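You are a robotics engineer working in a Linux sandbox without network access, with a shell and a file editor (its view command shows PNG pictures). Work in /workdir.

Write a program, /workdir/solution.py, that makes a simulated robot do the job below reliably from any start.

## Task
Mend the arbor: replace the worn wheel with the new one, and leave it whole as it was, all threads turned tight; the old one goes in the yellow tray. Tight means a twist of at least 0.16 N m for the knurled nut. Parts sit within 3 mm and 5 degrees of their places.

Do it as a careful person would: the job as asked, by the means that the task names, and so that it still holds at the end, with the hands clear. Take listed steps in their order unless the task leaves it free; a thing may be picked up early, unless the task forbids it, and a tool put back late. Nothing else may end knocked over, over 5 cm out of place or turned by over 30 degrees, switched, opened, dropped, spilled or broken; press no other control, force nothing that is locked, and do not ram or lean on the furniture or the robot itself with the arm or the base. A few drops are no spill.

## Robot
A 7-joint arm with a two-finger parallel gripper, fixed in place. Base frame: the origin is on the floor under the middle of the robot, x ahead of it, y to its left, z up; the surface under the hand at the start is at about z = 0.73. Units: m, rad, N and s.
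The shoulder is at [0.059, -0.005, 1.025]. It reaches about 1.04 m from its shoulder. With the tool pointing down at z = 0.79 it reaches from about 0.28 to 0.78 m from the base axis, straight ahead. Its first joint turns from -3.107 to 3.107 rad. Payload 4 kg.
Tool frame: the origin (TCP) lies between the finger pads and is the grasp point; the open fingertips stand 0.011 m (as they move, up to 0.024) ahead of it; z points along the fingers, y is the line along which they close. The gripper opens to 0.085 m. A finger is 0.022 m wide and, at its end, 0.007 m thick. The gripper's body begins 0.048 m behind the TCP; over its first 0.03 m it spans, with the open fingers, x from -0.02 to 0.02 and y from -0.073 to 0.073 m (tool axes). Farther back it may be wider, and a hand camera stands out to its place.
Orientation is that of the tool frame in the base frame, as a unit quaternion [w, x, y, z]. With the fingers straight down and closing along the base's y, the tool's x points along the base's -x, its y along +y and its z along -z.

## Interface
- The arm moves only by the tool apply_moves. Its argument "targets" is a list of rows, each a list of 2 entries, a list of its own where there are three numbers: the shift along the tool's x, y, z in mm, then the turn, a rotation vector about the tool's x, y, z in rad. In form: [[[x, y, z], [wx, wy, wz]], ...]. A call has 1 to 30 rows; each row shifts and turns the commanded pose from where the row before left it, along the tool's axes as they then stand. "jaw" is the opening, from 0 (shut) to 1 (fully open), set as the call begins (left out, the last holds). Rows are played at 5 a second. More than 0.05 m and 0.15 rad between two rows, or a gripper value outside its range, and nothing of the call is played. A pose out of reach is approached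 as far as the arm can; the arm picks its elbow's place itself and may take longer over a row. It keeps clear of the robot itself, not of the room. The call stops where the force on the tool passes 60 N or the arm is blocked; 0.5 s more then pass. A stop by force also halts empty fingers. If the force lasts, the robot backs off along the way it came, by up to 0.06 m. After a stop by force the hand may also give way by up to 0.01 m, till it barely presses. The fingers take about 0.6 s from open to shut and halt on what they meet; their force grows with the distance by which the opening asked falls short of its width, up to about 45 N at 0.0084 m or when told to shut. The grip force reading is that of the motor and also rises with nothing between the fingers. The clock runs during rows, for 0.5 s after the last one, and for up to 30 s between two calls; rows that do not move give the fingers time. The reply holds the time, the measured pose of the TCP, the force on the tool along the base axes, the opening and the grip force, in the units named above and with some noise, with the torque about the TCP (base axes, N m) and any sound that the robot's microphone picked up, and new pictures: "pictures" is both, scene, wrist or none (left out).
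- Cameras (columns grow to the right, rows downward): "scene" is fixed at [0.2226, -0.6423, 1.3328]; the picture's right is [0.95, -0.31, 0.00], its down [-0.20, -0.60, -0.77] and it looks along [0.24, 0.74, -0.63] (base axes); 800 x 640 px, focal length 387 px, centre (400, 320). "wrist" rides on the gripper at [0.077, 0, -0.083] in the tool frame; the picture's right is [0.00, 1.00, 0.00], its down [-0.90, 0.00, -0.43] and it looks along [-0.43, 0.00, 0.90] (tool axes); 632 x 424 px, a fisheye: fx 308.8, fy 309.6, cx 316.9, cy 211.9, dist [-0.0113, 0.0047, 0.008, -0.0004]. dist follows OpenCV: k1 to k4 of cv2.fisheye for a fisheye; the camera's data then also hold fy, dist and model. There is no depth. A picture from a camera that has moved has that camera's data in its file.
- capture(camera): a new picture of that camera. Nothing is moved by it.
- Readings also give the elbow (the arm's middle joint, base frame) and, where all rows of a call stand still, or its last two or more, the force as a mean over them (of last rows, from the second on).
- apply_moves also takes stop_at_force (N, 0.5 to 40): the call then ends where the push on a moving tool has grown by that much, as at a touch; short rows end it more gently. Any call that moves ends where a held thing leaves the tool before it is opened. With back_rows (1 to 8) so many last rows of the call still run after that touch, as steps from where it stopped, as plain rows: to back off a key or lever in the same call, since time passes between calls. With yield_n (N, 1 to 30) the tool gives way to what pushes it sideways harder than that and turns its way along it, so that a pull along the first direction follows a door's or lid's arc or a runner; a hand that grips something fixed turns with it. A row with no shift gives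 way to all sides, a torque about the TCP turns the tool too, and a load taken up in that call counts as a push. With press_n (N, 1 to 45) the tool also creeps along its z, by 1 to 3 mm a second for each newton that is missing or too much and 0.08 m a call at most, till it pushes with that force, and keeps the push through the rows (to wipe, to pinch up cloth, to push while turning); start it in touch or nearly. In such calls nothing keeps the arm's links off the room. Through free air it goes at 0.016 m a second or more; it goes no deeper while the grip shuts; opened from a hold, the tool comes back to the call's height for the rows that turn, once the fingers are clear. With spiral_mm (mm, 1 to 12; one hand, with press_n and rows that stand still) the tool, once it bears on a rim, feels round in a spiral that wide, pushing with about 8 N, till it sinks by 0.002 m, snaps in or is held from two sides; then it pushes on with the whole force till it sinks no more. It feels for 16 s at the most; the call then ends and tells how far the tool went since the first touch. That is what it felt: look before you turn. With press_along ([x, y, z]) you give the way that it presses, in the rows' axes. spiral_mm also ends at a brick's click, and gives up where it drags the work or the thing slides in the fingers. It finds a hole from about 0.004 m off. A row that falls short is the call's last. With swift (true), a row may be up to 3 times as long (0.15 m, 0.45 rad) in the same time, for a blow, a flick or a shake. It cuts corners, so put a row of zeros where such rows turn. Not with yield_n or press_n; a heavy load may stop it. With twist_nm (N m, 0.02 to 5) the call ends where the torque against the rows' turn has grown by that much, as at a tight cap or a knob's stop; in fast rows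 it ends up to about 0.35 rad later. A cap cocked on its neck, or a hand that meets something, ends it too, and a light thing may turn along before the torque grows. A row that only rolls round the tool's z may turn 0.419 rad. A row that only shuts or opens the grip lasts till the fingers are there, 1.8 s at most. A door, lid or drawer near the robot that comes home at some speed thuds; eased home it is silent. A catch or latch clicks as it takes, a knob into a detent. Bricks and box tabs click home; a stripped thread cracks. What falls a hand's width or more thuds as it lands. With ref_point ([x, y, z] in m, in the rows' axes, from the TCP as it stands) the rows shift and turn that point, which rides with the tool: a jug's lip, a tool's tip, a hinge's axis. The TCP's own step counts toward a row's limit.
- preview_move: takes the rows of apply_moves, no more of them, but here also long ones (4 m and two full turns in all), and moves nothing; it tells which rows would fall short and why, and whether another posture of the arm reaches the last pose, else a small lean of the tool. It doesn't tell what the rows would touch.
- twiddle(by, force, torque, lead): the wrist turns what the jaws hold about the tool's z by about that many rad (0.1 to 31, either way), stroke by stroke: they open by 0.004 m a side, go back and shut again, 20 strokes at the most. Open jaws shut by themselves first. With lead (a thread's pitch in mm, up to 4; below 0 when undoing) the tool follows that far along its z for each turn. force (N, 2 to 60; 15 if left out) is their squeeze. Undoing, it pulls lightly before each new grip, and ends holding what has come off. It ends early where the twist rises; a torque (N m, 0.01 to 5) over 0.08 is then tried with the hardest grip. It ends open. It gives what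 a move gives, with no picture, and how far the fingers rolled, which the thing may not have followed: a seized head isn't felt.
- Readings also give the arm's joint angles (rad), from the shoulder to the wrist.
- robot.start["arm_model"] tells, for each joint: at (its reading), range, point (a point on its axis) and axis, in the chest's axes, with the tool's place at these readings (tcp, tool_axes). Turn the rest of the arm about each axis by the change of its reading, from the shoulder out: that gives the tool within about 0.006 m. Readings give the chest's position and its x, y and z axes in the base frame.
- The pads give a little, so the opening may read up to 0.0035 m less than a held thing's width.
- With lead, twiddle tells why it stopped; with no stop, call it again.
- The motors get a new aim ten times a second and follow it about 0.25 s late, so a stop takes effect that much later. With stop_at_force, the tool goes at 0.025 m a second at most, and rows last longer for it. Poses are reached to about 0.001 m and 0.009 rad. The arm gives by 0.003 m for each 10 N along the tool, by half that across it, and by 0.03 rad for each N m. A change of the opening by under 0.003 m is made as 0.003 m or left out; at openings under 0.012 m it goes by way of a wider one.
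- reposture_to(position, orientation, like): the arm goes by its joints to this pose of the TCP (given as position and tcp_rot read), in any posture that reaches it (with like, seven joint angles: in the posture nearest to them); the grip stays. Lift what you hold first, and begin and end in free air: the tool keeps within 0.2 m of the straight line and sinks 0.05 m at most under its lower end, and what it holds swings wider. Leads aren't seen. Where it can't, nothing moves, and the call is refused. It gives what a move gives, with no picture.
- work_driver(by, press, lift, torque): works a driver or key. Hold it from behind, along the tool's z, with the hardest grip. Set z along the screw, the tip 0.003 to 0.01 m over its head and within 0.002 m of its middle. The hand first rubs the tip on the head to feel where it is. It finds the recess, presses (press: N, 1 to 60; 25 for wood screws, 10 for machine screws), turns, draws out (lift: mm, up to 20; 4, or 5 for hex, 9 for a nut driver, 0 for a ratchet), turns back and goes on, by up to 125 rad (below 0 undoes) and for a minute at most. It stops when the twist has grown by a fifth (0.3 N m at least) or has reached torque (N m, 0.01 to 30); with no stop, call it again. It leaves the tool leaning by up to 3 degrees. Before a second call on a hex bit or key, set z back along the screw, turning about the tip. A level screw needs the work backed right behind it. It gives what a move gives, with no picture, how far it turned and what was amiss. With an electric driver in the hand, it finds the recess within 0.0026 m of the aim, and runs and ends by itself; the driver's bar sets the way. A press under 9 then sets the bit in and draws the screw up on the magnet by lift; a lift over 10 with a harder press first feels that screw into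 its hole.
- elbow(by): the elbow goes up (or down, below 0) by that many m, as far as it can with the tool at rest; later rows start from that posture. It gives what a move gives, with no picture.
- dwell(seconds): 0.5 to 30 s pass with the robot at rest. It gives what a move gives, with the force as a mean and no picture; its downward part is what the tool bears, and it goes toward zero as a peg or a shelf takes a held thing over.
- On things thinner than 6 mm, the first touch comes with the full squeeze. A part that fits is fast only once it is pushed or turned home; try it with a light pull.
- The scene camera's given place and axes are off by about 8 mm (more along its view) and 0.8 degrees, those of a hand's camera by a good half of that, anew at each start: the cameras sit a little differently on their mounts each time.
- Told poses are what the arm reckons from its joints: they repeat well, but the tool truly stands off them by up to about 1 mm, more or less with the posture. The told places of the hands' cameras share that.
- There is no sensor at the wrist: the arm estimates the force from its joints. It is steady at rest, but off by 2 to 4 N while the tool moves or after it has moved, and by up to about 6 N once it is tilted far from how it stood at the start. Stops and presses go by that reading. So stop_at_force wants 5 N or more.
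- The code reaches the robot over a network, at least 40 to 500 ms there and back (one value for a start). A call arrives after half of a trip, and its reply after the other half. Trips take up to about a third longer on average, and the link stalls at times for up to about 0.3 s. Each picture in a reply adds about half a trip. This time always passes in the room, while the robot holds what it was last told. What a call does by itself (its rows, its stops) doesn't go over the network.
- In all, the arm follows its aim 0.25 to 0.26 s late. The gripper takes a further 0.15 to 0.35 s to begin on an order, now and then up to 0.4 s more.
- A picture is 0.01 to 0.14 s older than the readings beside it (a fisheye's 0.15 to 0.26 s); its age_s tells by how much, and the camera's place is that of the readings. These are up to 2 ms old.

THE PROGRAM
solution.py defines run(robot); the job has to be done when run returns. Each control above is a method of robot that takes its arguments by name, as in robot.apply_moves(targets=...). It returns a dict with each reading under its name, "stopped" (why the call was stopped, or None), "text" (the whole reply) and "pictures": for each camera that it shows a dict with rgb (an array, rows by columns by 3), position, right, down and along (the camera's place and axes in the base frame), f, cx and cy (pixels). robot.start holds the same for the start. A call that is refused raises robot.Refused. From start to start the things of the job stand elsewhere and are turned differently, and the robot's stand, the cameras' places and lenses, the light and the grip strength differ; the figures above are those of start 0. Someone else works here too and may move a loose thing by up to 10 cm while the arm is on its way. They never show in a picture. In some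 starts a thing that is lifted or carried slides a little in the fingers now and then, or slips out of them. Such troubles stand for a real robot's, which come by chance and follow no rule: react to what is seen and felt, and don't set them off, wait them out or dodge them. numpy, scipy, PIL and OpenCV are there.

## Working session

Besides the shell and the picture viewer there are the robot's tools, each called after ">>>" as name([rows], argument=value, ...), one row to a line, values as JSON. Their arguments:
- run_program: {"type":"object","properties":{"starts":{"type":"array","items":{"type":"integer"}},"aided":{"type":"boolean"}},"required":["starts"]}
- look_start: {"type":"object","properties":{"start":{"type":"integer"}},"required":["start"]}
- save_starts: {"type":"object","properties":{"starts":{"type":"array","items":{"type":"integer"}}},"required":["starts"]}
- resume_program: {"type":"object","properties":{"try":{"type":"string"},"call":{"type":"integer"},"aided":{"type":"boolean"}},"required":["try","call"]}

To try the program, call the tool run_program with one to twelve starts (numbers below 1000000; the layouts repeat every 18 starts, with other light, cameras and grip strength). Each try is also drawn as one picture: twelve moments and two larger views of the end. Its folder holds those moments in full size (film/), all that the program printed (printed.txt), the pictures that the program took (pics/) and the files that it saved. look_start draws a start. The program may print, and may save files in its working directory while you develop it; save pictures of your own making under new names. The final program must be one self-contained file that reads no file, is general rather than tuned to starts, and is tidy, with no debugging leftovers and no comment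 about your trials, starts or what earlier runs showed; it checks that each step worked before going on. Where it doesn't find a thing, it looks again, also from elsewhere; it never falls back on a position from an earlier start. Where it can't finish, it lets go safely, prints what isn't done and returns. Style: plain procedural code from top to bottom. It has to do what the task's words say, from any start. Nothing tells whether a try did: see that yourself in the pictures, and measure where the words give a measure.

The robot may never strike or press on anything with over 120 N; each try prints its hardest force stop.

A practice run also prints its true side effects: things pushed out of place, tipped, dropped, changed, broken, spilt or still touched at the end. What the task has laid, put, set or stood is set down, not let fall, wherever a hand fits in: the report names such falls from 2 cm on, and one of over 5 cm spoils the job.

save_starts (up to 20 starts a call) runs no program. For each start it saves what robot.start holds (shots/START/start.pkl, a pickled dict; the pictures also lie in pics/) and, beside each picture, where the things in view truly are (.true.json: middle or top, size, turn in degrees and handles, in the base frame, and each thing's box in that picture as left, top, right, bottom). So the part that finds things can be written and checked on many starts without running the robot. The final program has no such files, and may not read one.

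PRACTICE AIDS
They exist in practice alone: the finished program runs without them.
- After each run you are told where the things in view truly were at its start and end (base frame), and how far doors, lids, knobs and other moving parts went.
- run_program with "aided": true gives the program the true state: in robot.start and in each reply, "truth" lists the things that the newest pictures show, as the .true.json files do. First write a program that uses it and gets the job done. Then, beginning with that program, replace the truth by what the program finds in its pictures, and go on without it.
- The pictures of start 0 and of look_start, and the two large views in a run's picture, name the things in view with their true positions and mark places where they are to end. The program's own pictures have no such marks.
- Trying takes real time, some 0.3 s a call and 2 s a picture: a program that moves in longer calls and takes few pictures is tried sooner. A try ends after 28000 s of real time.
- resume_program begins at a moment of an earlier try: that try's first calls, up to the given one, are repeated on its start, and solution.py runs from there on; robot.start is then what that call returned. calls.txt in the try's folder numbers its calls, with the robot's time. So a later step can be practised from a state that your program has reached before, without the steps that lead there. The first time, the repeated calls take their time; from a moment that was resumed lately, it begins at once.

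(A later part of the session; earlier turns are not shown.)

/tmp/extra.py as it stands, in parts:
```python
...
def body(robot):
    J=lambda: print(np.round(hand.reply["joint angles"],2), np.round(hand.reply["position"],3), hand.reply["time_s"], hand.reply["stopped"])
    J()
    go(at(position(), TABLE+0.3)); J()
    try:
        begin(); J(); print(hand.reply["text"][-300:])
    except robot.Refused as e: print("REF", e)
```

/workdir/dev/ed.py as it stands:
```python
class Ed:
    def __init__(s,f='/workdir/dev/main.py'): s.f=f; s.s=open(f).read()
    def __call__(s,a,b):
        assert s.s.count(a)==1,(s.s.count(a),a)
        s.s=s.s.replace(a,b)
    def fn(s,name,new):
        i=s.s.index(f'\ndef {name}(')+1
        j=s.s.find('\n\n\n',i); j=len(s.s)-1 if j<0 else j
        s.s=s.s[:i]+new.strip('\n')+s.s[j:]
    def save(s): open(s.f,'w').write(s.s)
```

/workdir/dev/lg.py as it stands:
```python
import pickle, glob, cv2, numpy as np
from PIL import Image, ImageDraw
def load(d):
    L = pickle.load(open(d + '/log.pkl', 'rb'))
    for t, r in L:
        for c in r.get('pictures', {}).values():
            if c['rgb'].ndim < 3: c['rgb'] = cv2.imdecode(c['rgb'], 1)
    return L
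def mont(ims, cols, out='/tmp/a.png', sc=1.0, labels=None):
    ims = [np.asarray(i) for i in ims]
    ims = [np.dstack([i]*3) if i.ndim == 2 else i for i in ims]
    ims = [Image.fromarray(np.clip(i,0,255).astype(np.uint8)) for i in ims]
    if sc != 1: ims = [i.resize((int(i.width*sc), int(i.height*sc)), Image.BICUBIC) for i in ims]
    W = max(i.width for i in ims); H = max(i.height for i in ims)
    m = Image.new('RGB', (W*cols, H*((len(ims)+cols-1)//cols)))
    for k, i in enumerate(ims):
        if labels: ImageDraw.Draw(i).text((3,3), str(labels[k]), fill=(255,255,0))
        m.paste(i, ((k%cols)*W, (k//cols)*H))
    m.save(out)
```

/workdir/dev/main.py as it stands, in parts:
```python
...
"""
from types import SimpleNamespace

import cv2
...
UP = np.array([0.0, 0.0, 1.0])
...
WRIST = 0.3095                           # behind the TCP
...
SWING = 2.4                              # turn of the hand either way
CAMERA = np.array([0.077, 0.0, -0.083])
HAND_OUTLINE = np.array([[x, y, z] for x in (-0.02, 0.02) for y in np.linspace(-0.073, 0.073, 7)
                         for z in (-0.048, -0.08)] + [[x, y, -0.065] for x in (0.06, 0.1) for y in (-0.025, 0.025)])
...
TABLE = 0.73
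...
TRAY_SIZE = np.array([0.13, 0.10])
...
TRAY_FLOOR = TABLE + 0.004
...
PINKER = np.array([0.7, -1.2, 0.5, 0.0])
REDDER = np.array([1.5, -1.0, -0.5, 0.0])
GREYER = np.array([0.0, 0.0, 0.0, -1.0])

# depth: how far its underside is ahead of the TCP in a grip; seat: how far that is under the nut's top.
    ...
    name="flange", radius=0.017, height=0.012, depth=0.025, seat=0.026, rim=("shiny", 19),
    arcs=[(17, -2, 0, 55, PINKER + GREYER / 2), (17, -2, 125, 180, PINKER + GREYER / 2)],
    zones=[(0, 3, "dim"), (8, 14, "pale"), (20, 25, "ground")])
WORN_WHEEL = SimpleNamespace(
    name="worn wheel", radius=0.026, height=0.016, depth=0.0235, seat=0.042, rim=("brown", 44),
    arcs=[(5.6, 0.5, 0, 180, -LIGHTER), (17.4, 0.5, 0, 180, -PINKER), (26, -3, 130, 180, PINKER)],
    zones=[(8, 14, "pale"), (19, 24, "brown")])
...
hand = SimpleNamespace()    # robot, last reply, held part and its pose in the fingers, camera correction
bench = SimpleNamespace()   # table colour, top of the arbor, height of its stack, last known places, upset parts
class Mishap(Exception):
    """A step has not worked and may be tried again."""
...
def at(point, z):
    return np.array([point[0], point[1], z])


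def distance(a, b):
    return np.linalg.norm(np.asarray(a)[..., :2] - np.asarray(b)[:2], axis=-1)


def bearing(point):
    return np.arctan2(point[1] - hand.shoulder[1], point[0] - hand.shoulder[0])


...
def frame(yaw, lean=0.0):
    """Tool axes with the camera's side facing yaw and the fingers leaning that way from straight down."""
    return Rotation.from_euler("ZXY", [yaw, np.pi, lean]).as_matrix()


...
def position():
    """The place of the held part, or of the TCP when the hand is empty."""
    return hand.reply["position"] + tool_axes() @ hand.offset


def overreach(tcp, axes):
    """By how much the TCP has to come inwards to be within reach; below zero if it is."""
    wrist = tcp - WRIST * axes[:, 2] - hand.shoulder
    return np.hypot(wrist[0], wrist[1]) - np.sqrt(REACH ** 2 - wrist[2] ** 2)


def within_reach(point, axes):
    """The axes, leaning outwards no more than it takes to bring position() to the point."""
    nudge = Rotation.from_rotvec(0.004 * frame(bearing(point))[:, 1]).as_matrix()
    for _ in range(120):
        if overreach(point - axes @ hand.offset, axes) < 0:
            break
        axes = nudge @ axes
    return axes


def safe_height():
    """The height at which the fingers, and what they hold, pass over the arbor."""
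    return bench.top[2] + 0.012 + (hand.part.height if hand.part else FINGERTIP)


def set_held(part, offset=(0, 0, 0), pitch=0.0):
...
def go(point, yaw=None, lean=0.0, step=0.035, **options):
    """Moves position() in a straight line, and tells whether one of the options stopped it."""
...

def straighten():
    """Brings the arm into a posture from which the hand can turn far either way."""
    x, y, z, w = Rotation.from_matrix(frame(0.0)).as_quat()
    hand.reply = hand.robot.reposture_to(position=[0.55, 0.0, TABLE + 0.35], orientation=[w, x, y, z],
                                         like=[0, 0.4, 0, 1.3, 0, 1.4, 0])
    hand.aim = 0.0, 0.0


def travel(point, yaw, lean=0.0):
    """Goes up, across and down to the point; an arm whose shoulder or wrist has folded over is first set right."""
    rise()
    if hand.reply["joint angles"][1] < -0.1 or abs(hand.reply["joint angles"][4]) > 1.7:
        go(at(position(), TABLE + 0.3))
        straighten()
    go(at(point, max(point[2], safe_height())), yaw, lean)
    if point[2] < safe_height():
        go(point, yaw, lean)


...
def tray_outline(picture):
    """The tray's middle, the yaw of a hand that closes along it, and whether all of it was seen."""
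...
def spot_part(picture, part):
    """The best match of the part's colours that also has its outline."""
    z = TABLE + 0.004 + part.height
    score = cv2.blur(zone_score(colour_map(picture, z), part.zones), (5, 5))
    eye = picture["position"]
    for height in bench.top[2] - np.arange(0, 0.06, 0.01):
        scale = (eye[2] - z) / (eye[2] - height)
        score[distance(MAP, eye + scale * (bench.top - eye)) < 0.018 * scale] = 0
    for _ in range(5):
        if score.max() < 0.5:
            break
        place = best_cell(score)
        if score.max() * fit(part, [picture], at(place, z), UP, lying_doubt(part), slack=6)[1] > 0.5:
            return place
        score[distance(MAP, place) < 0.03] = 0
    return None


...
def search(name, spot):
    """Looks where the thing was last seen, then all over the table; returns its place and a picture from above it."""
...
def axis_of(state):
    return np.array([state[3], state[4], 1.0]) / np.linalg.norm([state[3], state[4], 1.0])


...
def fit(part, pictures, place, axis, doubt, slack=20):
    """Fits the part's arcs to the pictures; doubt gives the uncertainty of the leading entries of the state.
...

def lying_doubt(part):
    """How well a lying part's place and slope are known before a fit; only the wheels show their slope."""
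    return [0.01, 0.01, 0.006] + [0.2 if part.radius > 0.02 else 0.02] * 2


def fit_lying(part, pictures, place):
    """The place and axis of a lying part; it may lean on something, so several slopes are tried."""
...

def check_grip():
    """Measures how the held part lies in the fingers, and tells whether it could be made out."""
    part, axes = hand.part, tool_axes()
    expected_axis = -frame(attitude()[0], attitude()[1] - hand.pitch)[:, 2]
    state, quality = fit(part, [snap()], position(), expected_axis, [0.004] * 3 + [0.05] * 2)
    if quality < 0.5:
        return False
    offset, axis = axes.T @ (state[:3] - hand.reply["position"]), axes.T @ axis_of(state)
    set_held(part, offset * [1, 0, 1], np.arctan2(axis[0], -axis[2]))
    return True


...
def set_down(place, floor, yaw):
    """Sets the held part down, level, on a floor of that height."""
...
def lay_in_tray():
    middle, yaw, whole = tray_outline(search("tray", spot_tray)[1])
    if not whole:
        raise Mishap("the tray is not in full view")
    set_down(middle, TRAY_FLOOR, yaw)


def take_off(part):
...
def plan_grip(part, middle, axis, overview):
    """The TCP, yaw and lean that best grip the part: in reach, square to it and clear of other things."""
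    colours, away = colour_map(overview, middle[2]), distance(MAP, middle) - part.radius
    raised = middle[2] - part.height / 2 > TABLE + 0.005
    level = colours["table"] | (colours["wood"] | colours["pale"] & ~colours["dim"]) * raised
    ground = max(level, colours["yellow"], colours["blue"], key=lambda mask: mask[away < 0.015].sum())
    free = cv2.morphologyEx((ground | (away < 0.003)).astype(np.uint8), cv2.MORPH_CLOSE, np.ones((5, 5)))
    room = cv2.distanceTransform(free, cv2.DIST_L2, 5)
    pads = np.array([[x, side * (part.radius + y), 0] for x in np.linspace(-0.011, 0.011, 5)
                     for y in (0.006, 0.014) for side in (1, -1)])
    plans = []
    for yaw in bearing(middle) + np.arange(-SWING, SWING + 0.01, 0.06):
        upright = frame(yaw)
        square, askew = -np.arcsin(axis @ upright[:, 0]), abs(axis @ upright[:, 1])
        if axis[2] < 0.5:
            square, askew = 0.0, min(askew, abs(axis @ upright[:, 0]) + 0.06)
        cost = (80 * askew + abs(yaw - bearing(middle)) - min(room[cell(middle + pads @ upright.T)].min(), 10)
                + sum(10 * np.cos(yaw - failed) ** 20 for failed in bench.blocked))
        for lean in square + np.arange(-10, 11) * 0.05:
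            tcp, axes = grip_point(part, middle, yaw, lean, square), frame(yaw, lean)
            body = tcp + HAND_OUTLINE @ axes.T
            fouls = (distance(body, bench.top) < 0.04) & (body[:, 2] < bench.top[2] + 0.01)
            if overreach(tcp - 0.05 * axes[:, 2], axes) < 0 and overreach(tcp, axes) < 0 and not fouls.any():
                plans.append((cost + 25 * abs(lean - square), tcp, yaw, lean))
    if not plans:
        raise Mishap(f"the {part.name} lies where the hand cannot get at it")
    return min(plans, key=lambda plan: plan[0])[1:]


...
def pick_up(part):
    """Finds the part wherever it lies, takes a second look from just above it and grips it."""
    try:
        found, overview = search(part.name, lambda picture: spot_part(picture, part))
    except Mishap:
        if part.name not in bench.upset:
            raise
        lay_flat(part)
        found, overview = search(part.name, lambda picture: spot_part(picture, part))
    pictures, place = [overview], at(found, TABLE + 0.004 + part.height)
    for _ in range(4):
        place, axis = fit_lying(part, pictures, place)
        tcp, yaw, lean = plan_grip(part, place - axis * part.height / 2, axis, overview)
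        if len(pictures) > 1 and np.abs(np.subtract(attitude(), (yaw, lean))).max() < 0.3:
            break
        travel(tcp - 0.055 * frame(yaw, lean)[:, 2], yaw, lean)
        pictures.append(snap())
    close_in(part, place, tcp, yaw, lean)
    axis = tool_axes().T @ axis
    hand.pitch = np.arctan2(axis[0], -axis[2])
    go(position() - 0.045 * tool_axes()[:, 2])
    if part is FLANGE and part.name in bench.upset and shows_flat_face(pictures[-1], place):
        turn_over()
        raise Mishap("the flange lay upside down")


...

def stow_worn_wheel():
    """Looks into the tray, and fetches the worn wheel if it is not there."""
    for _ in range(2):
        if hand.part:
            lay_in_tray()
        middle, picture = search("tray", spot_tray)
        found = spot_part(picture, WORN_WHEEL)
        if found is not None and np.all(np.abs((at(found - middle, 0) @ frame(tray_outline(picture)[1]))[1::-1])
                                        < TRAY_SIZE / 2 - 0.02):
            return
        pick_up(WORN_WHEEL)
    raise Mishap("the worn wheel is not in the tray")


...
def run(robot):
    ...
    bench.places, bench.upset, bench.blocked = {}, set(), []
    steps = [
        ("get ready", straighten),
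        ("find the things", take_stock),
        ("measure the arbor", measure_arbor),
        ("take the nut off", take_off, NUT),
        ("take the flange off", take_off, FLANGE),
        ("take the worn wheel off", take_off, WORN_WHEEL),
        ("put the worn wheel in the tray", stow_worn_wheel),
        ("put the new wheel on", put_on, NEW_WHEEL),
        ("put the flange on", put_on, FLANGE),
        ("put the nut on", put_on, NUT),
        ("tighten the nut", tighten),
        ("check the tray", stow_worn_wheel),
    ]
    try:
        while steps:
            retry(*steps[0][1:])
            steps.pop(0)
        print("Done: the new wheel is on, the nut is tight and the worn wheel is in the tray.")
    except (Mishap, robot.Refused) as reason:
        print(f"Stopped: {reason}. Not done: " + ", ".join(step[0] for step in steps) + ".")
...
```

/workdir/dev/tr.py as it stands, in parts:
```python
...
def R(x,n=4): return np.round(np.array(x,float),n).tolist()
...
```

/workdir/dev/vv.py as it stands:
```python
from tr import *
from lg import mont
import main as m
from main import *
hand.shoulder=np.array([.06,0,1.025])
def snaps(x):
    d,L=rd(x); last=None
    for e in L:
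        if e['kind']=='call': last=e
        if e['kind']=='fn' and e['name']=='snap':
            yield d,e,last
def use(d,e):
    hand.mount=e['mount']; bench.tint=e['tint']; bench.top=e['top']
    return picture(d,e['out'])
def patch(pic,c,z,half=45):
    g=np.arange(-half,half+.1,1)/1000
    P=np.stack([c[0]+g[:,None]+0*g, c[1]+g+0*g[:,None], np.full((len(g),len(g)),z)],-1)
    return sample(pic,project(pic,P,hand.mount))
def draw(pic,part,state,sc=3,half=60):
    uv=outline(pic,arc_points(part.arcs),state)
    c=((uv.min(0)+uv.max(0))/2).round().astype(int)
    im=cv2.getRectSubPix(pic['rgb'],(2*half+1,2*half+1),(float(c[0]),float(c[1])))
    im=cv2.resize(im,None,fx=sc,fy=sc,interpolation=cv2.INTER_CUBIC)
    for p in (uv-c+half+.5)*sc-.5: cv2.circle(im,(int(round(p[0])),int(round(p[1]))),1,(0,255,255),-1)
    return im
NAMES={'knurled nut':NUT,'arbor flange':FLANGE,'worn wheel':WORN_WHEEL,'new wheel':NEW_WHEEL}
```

```bash
cd /workdir/dev; python3 - <<'E'
from ed import Ed
r=Ed()
r('''GREYER = np.array([0.0, 0.0, 0.0, -1.0])
''','''STEELIER = np.array([1.02, -1.36, 0.41, -0.5])
''')
r('''    arcs=[(17, -2, 0, 55, PINKER + GREYER / 2), (17, -2, 125, 180, PINKER + GREYER / 2)],''',
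  '''    arcs=[(17, -2, 0, 55, STEELIER), (17, -2, 125, 180, STEELIER)],''')
r('''CAMERA = np.array([0.077, 0.0, -0.083])
''','''HOME = np.array([0.48, 0.0, 1.08])
CAMERA = np.array([0.077, 0.0, -0.083])
''')
r.fn('within_reach','''
def within_reach(point, axes):
    """The axes, leaning no more than it takes to bring position() to the point with the upper arm ahead."""
    nudge = Rotation.from_rotvec(0.004 * frame(bearing(point))[:, 1]).as_matrix()
    for _ in range(120):
        tcp = point - axes @ hand.offset
        wrist = tcp - WRIST * axes[:, 2] - hand.shoulder
        if overreach(tcp, axes) > 0:
            axes = nudge @ axes
        elif np.hypot(wrist[0], wrist[1]) < 0.16 + 0.6 * wrist[2]:
            axes = nudge.T @ axes
        else:
            break
    return axes
''')
r.fn('straighten','''
def straighten():
    """Brings the arm into a posture from which the hand can turn far either way."""
    x, y, z, w = Rotation.from_matrix(frame(0.0)).as_quat()
    hand.reply = hand.robot.reposture_to(position=HOME.tolist(), orientation=[w, x, y, z],
                                         like=[0, 0.25, 0, 1.45, 0, 1.45, 0])
    hand.aim = 0.0, 0.0
''')
r('''        go(at(position(), TABLE + 0.3))
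        straighten()
''','''        go(HOME, 0.0)
        with suppress(hand.robot.Refused):
            straighten()
''')
r('''from types import SimpleNamespace
''','''from contextlib import suppress
from types import SimpleNamespace
''')
r('''        if score.max() * fit(part, [picture], at(place, z), UP, lying_doubt(part), slack=6)[1] > 0.5:
''','''        if score.max() * fit_lying(part, [picture], at(place, z), slack=6)[2] > 0.5:
''')
i=r.s.index('def lying_doubt'); j=r.s.index('def check_grip')
r.s=r.s[:i]+'''def fit_lying(part, pictures, place, slack=20):
    """The place and axis of a lying part, and the quality of the fit; only the wheels show whether they lean."""
    axes, doubt = [UP], [0.01, 0.01, 0.006, 0.02, 0.02]
    if part.radius > 0.02:
        axes += [frame(yaw, lean) @ -UP for lean in (0.3, 0.75) for yaw in np.arange(6) * np.pi / 3]
        doubt[3:] = 0.2, 0.2
    fits = [fit(part, pictures, place, axis, doubt, slack) for axis in axes]
    state, quality = max(fits, key=lambda found: found[1] - 0.2 * np.hypot(*found[0][3:5]))
    return state[:3], axis_of(state) if np.hypot(*state[3:5]) > 0.08 else UP, quality


'''+r.s[j:]
r('''        place, axis = fit_lying(part, pictures, place)
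''','''        place, axis, quality = fit_lying(part, pictures, place)
        if quality < 0.5:
            raise Mishap(f"the {part.name} is not where it was seen")
''')
r('''            fouls = (distance(body, bench.top) < 0.04) & (body[:, 2] < bench.top[2] + 0.01)
''','''            fouls = body[:, 2] < np.where(distance(body, bench.top) < 0.04, bench.top[2] + 0.01, TABLE + 0.02)
''')
r('''    set_down(middle, TRAY_FLOOR, yaw)
''','''    set_down(middle, TRAY_FLOOR, yaw)
    bench.upset.discard(WORN_WHEEL.name)
''')
r.fn('stow_worn_wheel','''
def stow_worn_wheel(fallen_will_do):
    """Looks into the tray, and fetches the worn wheel if it is not there or has not been set down properly."""
    for _ in range(2):
        if hand.part:
            lay_in_tray()
        middle, picture = search("tray", spot_tray)
        found = spot_part(picture, WORN_WHEEL)
        if found is not None and (fallen_will_do or WORN_WHEEL.name not in bench.upset):
            across, along, _ = np.abs(at(found - middle, 0) @ frame(tray_outline(picture)[1]))
            if np.all([along, across] < TRAY_SIZE / 2 - 0.02):
                return
        pick_up(WORN_WHEEL)
    raise Mishap("the worn wheel is not in the tray")
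''')
r('''("put the worn wheel in the tray", stow_worn_wheel)''','''("put the worn wheel in the tray", stow_worn_wheel, True)''')
r('''("check the tray", stow_worn_wheel)''','''("check the tray", stow_worn_wheel, False)''')
r.save()
E
python3 - <<'E'
from vv import *
import time
for d,e,last in snaps('028_start3018'):
    if 133<last['n']<162:
        pic=use(d,e); t=time.process_time(); f=spot_part(pic,WORN_WHEEL); t=time.process_time()-t
        o=fit_lying(WORN_WHEEL,[pic],at(f,0.75)) if f is not None else None
        print(last['n'],f,round(t,2),o and (R(o[0]-o[1]*0.008),R(np.degrees(np.arccos(o[1][2])),0),R(o[1],2),o[2]))
E
```

```text
141 None 0.27 None
143 [ 0.534 -0.066] 0.82 ([0.5306, -0.0649, 0.7445], 43.0, [0.65, -0.21, 0.73], np.float64(0.9444444444444444))
145 None 0.8 None
147 [ 0.533 -0.07 ] 0.73 ([0.5281, -0.0688, 0.7439], 45.0, [0.69, -0.15, 0.71], np.float64(0.9444444444444444))
149 None 0.23 None
151 None 0.22 None
153 None 0.24 None
155 None 0.26 None
157 None 0.25 None
159 None 0.24 None
161 None 0.24 None
```

```bash
cd /workdir/dev; wc -l main.py; cat main.py | sed -n 1,420p
```

```text
962 main.py
"""Mends the arbor: nut, flange and worn wheel off; new wheel, flange and nut on again.

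Parts are found with the wrist camera, and each step is checked by sight or touch.
Lengths are in metres, except the outlines and colour zones, which are in millimetres.
The place of a round part is the middle of its upper face.
"""
from contextlib import suppress
from types import SimpleNamespace

import cv2
import numpy as np
from scipy.optimize import least_squares
from scipy.spatial.transform import Rotation

UP = np.array([0.0, 0.0, 1.0])
STILL = [[0, 0, 0], [0, 0, 0]]
TRIES = 8

# The robot.
FULL_OPENING = 0.085
FINGERTIP = 0.0242                       # ahead of the TCP, fingers nearly shut
WRIST = 0.3095                           # behind the TCP
REACH = 0.729                            # from shoulder to wrist
SWING = 2.4                              # turn of the hand either way
HOME = np.array([0.48, 0.0, 1.08])
CAMERA = np.array([0.077, 0.0, -0.083])
HAND_OUTLINE = np.array([[x, y, z] for x in (-0.02, 0.02) for y in np.linspace(-0.073, 0.073, 7)
                         for z in (-0.048, -0.08)] + [[x, y, -0.065] for x in (0.06, 0.1) for y in (-0.025, 0.025)])

# The bench, and a map of it with one cell per millimetre.
TABLE = 0.73
ARBOR_HEIGHT = 0.134
THREAD_LENGTH = 0.009
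STROKE_RISE = 0.0015 * SWING / np.pi     # the nut's travel in one stroke of the hand
TIGHT = 0.28                             # N m
TRAY_SIZE = np.array([0.13, 0.10])
TRAY_RIM = TABLE + 0.03
TRAY_FLOOR = TABLE + 0.004
MAP_CORNER = np.array([0.25, -0.6])
MAP = MAP_CORNER + np.stack(np.mgrid[:720, :1200], -1) / 1000
SURVEY = [(0.62, 0.0), (0.62, 0.26), (0.62, -0.26), (0.45, -0.26), (0.45, 0.0), (0.45, 0.26),
          (0.74, 0.15), (0.74, -0.15)]

# How the inside of an edge differs from its outside, as weights of red, green, blue and their spread.
LIGHTER = np.array([0.3, 0.5, 0.2, 0.0])
PINKER = np.array([0.7, -1.2, 0.5, 0.0])
REDDER = np.array([1.5, -1.0, -0.5, 0.0])
STEELIER = np.array([1.02, -1.36, 0.41, -0.5])

# depth: how far its underside is ahead of the TCP in a grip; seat: how far that is under the nut's top.
# rim: its colour and least length, seen from above when the part stands on it.
# arcs: radius, height, angles from the camera's side, contrast.  zones: radii and colour, seen from above.
NUT = SimpleNamespace(
    name="nut", radius=0.014, height=0.014, depth=0.0268, seat=0.014, rim=("black", 23),
    arcs=[(13.6, -14, 0, 60, -LIGHTER), (13.6, 0, 120, 180, -LIGHTER)],
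    zones=[(7, 11, "dark"), (19, 24, "ground")])
FLANGE = SimpleNamespace(
    name="flange", radius=0.017, height=0.012, depth=0.025, seat=0.026, rim=("shiny", 19),
    arcs=[(17, -2, 0, 55, STEELIER), (17, -2, 125, 180, STEELIER)],
    zones=[(0, 3, "dim"), (8, 14, "pale"), (20, 25, "ground")])
WORN_WHEEL = SimpleNamespace(
    name="worn wheel", radius=0.026, height=0.016, depth=0.0235, seat=0.042, rim=("brown", 44),
    arcs=[(5.6, 0.5, 0, 180, -LIGHTER), (17.4, 0.5, 0, 180, -PINKER), (26, -3, 130, 180, PINKER)],
    zones=[(8, 14, "pale"), (19, 24, "brown")])
NEW_WHEEL = SimpleNamespace(
    name="new wheel", radius=0.026, height=0.016, depth=0.0235, seat=0.042, rim=("pink", 44),
    arcs=[(5.6, 0.5, 0, 180, -LIGHTER), (17.4, 0.5, 0, 180, -PINKER), (26, 0, 125, 180, PINKER),
          (26, 0, 0, 55, PINKER + LIGHTER)],
    zones=[(8, 14, "pale"), (20, 24, "pink")])
STACK = SimpleNamespace(
    name="arbor",
    arcs=[(4.1, -0.3, 0, 180, LIGHTER), (13.6, 0.7, 110, 180, -LIGHTER), (13.6, -12.2, 0, 60, -LIGHTER),
          (26, -38.5, 0, 70, REDDER), (26, -28, 95, 125, REDDER)],
    zones=[(0, 3, "bright"), (7, 11, "dark")])

hand = SimpleNamespace()    # robot, last reply, held part and its pose in the fingers, camera correction
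bench = SimpleNamespace()   # table colour, top of the arbor, height of its stack, last known places, upset parts


class Mishap(Exception):
    """A step has not worked and may be tried again."""


# ---------------------------------------------------------------- moving

def at(point, z):
    return np.array([point[0], point[1], z])


def distance(a, b):
    return np.linalg.norm(np.asarray(a)[..., :2] - np.asarray(b)[:2], axis=-1)


def bearing(point):
    return np.arctan2(point[1] - hand.shoulder[1], point[0] - hand.shoulder[0])


def nearer_way(yaw, point):
    """Of yaw and its opposite, the one for which the hand turns less at that point."""
    return bearing(point) + (yaw - bearing(point) + np.pi / 2) % np.pi - np.pi / 2


def frame(yaw, lean=0.0):
    """Tool axes with the camera's side facing yaw and the fingers leaning that way from straight down."""
    return Rotation.from_euler("ZXY", [yaw, np.pi, lean]).as_matrix()


def tool_axes():
    w, x, y, z = hand.reply["tcp_rot"]
    return Rotation.from_quat([x, y, z, w]).as_matrix()


def attitude():
    axes = tool_axes()
    return np.arctan2(axes[0, 1], -axes[1, 1]), np.arcsin(axes[2, 0])


def position():
    """The place of the held part, or of the TCP when the hand is empty."""
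    return hand.reply["position"] + tool_axes() @ hand.offset


def overreach(tcp, axes):
    """By how much the TCP has to come inwards to be within reach; below zero if it is."""
    wrist = tcp - WRIST * axes[:, 2] - hand.shoulder
    return np.hypot(wrist[0], wrist[1]) - np.sqrt(REACH ** 2 - wrist[2] ** 2)


def within_reach(point, axes):
    """The axes, leaning no more than it takes to bring position() to the point with the upper arm ahead."""
    nudge = Rotation.from_rotvec(0.004 * frame(bearing(point))[:, 1]).as_matrix()
    for _ in range(120):
        tcp = point - axes @ hand.offset
        wrist = tcp - WRIST * axes[:, 2] - hand.shoulder
        if overreach(tcp, axes) > 0:
            axes = nudge @ axes
        elif np.hypot(wrist[0], wrist[1]) < 0.16 + 0.6 * wrist[2]:
            axes = nudge.T @ axes
        else:
            break
    return axes


def safe_height():
    """The height at which the fingers, and what they hold, pass over the arbor."""
    return bench.top[2] + 0.012 + (hand.part.height if hand.part else FINGERTIP)


def set_held(part, offset=(0, 0, 0), pitch=0.0):
    """Notes what is in the fingers, where, and at which lean of the tool it is to be set down."""
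    hand.part, hand.offset, hand.pitch, hand.width = part, np.array(offset, float), pitch, hand.reply["width"]


def play(rows, **options):
    """Plays the rows and tells whether they were stopped."""
    for first in range(0, len(rows), 30):
        hand.reply = hand.robot.apply_moves(targets=rows[first:first + 30], **options)
        part = hand.part
        if part and (hand.reply["width"] < hand.width - 0.0025 or "left the tool" in str(hand.reply["stopped"])):
            hand.reply = hand.robot.apply_moves(targets=[STILL] * 4, jaw=0.0)
            bench.places[part.name], bench.stack = position(), None
            bench.upset.add(part.name)
            hand.width = hand.reply["width"]
            if hand.width < 0.008:
                set_held(None)
            raise Mishap(f"the {part.name} slipped " + ("in" if hand.part else "out of") + " the fingers")
        if hand.reply["stopped"]:
            return True
    return False


def go(point, yaw=None, lean=0.0, step=0.035, **options):
    """Moves position() in a straight line, and tells whether one of the options stopped it."""
    start, tcp, axes = position(), np.array(hand.reply["position"]), tool_axes()
    old = np.array(attitude())
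    hand.aim = hand.aim if yaw is None else (yaw, lean)
    new = np.array(hand.aim)
    count = int(max(np.linalg.norm(point - start) / step, np.linalg.norm(new - old) / 0.135)) + 1
    rows = []
    for share in np.arange(1, count + 1) / count:
        waypoint = start + share * (point - start)
        next_axes = within_reach(waypoint, frame(*(old + share * (new - old))))
        next_tcp = waypoint - next_axes @ hand.offset
        shift, turn = axes.T @ (next_tcp - tcp), Rotation.from_matrix(axes.T @ next_axes).as_rotvec()
        pieces = int(max(np.linalg.norm(shift) / 0.049, np.linalg.norm(turn) / 0.149)) + 1
        rows += [[(1000 * shift / pieces).tolist(), (turn / pieces).tolist()]] * pieces
        tcp, axes = next_tcp, next_axes
    stopped = play(rows + [STILL], **options)
    if stopped and not options:
        raise Mishap("the arm was stopped on its way")
    return stopped


def rise():
    if position()[2] < safe_height() - 0.003:
        go(at(position(), safe_height()))


def straighten():
    """Brings the arm into a posture from which the hand can turn far either way."""
    x, y, z, w = Rotation.from_matrix(frame(0.0)).as_quat()
    hand.reply = hand.robot.reposture_to(position=HOME.tolist(), orientation=[w, x, y, z],
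                                         like=[0, 0.25, 0, 1.45, 0, 1.45, 0])
    hand.aim = 0.0, 0.0


def travel(point, yaw, lean=0.0):
    """Goes up, across and down to the point; an arm whose shoulder or wrist has folded over is first set right."""
    rise()
    if hand.reply["joint angles"][1] < -0.1 or abs(hand.reply["joint angles"][4]) > 1.7:
        go(HOME, 0.0)
        with suppress(hand.robot.Refused):
            straighten()
    go(at(point, max(point[2], safe_height())), yaw, lean)
    if point[2] < safe_height():
        go(point, yaw, lean)


def lower(z, beyond=0.006):
    """Goes gently down to a touch that is expected at height z, and returns the height reached."""
    for _ in range(3):
        before = position()[2]
        stopped = go(at(position(), z - beyond), step=0.003, stop_at_force=7)
        if not stopped or position()[2] < z + 0.002 or position()[2] > before - 0.001:
            break
    return position()[2]


def roll(angle, lift=0.0, step=0.4, **options):
    """Turns the upright hand on the spot, anticlockwise from above, rising by lift half-way."""
    count = int(abs(angle) / step) + 1
    rows = [[[0, 0, 0], [0, 0, -angle / count]]] * count
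    if lift:
        rows.insert(count // 2, [[0, 0, -1000 * lift], [0, 0, 0]])
    stopped = play(rows + [STILL], **options)
    hand.aim = attitude()[0], 0.0
    return stopped


def set_opening(width):
    play([STILL], jaw=min(1.0, width / FULL_OPENING))


def grip(part, width=None):
    set_opening(0.0)
    if abs(hand.reply["width"] - ((width or 2 * part.radius) - 0.001)) > 0.003:
        set_opening(2 * part.radius + 0.014)
        raise Mishap(f"the fingers did not close on the {part.name}")


def carry(part, offset):
    """Eases the grip for carrying, since a hard one flicks a sliding part away."""
    set_opening(hand.reply["width"] - 0.004)
    set_held(part, offset)


def release(part):
    set_held(None)
    set_opening(2 * part.radius + 0.011)


# ---------------------------------------------------------------- seeing

def snap():
    """A wrist picture, with the row from which on the fingers or their load hide the view."""
    picture = dict(hand.robot.capture(camera="wrist")["pictures"]["wrist"])
    smooth = cv2.GaussianBlur(picture["rgb"].astype(np.float32), (0, 0), 0.8)
    picture["image"] = np.dstack([smooth, smooth.std(-1)])
    corner = [hand.part.radius + 0.005, 0, hand.part.height] if hand.part else [0.016, 0.04, 0.014]
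    picture["last_row"] = project(picture, position() + tool_axes() @ corner, hand.mount)[1]
    return picture


def look(point, z):
    """A picture from straight above the point, with position() at height z."""
    if not hand.part and hand.reply["width"] < FULL_OPENING - 0.003:
        rise()
        set_opening(FULL_OPENING)
    yaw, lean = bearing(point), 0.0 if hand.part else 0.2
    travel(at(point - (frame(yaw, lean) @ (CAMERA - [0.015, 0, 0]))[:len(point)], z), yaw, lean)
    return snap()


def project(picture, points, mount):
    """Pixels of the points; mount corrects the camera's told place (3 numbers) and axes (3 more)."""
    told = np.array([picture["right"], picture["down"], picture["along"]]).T
    ray = (points - picture["position"] - told @ mount[:3]) @ (told @ Rotation.from_rotvec(mount[3:]).as_matrix())
    aside = np.hypot(ray[..., 0], ray[..., 1]) + 1e-12
    angle = np.arctan2(aside, ray[..., 2])
    scale = angle * np.polyval([*picture["dist"][::-1], 1], angle ** 2) / aside
    return np.stack([picture["cx"] + picture["f"] * ray[..., 0] * scale,
                     picture["cy"] + picture["fy"] * ray[..., 1] * scale], -1)


def sample(picture, pixels):
    return cv2.remap(picture["image"], pixels.astype(np.float32), None, cv2.INTER_LINEAR,
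                     borderMode=cv2.BORDER_REPLICATE)


def colour_map(picture, z):
    """Lays the picture on the map at height z and sorts its colours by how they differ from the table's."""
    pixels = project(picture, np.dstack([MAP, np.full(MAP.shape[:2], z)]), hand.mount)
    seen = (pixels[..., 1] > 2) & (pixels[..., 1] < picture["last_row"])
    seen &= np.hypot(pixels[..., 0] - picture["cx"], pixels[..., 1] - picture["cy"]) < 0.93 * picture["cx"]
    r, g, b, _ = np.moveaxis(np.log(sample(picture, pixels) + 8), -1, 0)
    if bench.tint is None:
        bench.tint = np.median((r - g)[seen]), np.median((b - g)[seen])
    red, blue = r - g - bench.tint[0], b - g - bench.tint[1]
    glare = r > np.log(253)
    table = seen & (np.abs(red) < 0.1) & (np.abs(blue) < 0.1) & ~glare
    light = g - np.median(g[table if table.any() else seen])
    plain = ~table & (red > 0.04) & (red < 0.36) & (blue > -0.12) & (blue - red < 0.12)
    washed_out = glare & (red < 0.36) & (blue > -0.03)
    colours = {
        "table": table & (light > -0.9),
        "wood": ((red > 0.2) & (blue < -0.1) | glare & (blue < -0.03)) & (blue > -0.5) & (light > -0.6),
        "yellow": blue < -0.5,
        "blue": (blue > 0.12) & (blue - red > 0.12) & ~glare,
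        "pink": (red > 0.24) & (blue > -0.05) & (red + light / 2 > 0.3) | washed_out & (r > g + 0.04),
        "brown": (red > 0.22) & (blue > -0.1) & (red + light / 2 < 0.33),
        "pale": plain & (light > -0.4) | washed_out,
        "dark": plain & (light < -0.15),
        "bright": light > -0.2,
        "dim": light < -0.1,
    }
    colours["ground"] = colours["table"] | colours["wood"] | colours["yellow"] | colours["blue"]
    colours["black"] = ~colours["ground"] & (red < 0.36) & (light < -0.4)
    colours["shiny"] = colours["pale"] | colours["black"] & (cv2.blur(1.0 * colours["pale"], (15, 15)) > 0.05)
    return {name: (mask & seen).astype(np.uint8) for name, mask in colours.items()}


def cell(points):
    index = np.rint((points[..., :2] - MAP_CORNER) * 1000).astype(int)
    return np.clip(index[..., 0], 0, MAP.shape[0] - 1), np.clip(index[..., 1], 0, MAP.shape[1] - 1)


def best_cell(score):
    return MAP[np.unravel_index(np.argmax(score), score.shape)]


def zone_score(colours, zones):
    """For each cell, how well the rings around it have the colours of the zones."""
    radius = np.hypot(*np.mgrid[-30:31, -30:31])
    score = 1.0
    for inner, outer, colour in zones:
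        ring = ((radius >= inner) & (radius <= outer)).astype(np.float32)
        score = score * cv2.filter2D(colours[colour], cv2.CV_32F, ring / ring.sum())
    return score


def largest_patch(mask):
    """The map points of the largest solid patch, or None if there is none of some size."""
    solid = cv2.morphologyEx(mask, cv2.MORPH_OPEN, np.ones((11, 11)))
    count, labels, stats, _ = cv2.connectedComponentsWithStats(solid)
    if count < 2 or stats[1:, cv2.CC_STAT_AREA].max() < 2500:
        return None
    return MAP[labels == 1 + np.argmax(stats[1:, cv2.CC_STAT_AREA])].astype(np.float32)


def spot_arbor(picture):
    """The bright tip of the spindle in the dark nut, above the blue base."""
    base = largest_patch(colour_map(picture, TABLE + 0.012)["blue"])
    if base is None:
        return None
    score = zone_score(colour_map(picture, TABLE + ARBOR_HEIGHT), STACK.zones) * (distance(MAP, base.mean(0)) < 0.07)
    return best_cell(cv2.blur(score, (3, 3))) if score.max() > 0.3 else None


def tray_outline(picture):
    """The tray's middle, the yaw of a hand that closes along it, and whether all of it was seen."""
    patch = largest_patch(colour_map(picture, TRAY_RIM)["yellow"])
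    if patch is None:
        return None, None, False
    middle, size, angle = cv2.minAreaRect(patch)
    yaw = np.radians(angle) + (np.pi / 2 if size[0] > size[1] else 0.0)
    whole = np.abs(sorted(size, reverse=True) - TRAY_SIZE).max() < 0.015
    return np.array(middle), nearer_way(yaw, middle), whole


def spot_tray(picture):
    return tray_outline(picture)[0]


def spot_part(picture, part):
    """The best match of the part's colours that also has its outline."""
    z = TABLE + 0.004 + part.height
    score = cv2.blur(zone_score(colour_map(picture, z), part.zones), (5, 5))
    eye = picture["position"]
    for height in bench.top[2] - np.arange(0, 0.06, 0.01):
        scale = (eye[2] - z) / (eye[2] - height)
        score[distance(MAP, eye + scale * (bench.top - eye)) < 0.018 * scale] = 0
    for _ in range(5):
        if score.max() < 0.5:
            break
        place = best_cell(score)
        if score.max() * fit_lying(part, [picture], at(place, z), slack=6)[2] > 0.5:
            return place
        score[distance(MAP, place) < 0.03] = 0
    return None


def standing_outline(picture, part):
    """The middle and the axis of the nearest patch that looks like the part on its rim and is not part of a lead."""
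    colours, eye = colour_map(picture, TABLE + part.radius), picture["position"]
    colour, shortest = part.rim
    patches = cv2.morphologyEx(cv2.medianBlur(colours[colour], 5), cv2.MORPH_OPEN, np.ones((5, 5)))
    found = []
    for contour in cv2.findContours(patches, cv2.RETR_LIST, cv2.CHAIN_APPROX_SIMPLE)[0]:
        middle, size, angle = cv2.minAreaRect(MAP[contour[:, 0, 1], contour[:, 0, 0]].astype(np.float32))
        axis = frame(np.radians(angle))[:, 1 if size[0] > size[1] else 0]
        slant = 2 * part.radius * distance(middle, eye) / (eye[2] - TABLE)
        ends = np.outer(part.radius + np.arange(2, 14) / 1000, np.cross(axis, UP))
        joined = min(1 - colours["ground"][cell(at(middle, 0) + side * ends)].mean() for side in (1, -1))
        if (shortest / 1000 < max(size) < 2 * part.radius + 0.003 + slant / 4
                and part.height - 0.005 < min(size) < part.height + 0.004 + slant
                and joined < 0.25 and distance(middle, bench.top) > 0.045):
            found.append((np.array(middle), axis))
    return min(found, key=lambda patch: distance(patch[0], eye), default=(None, None))
```

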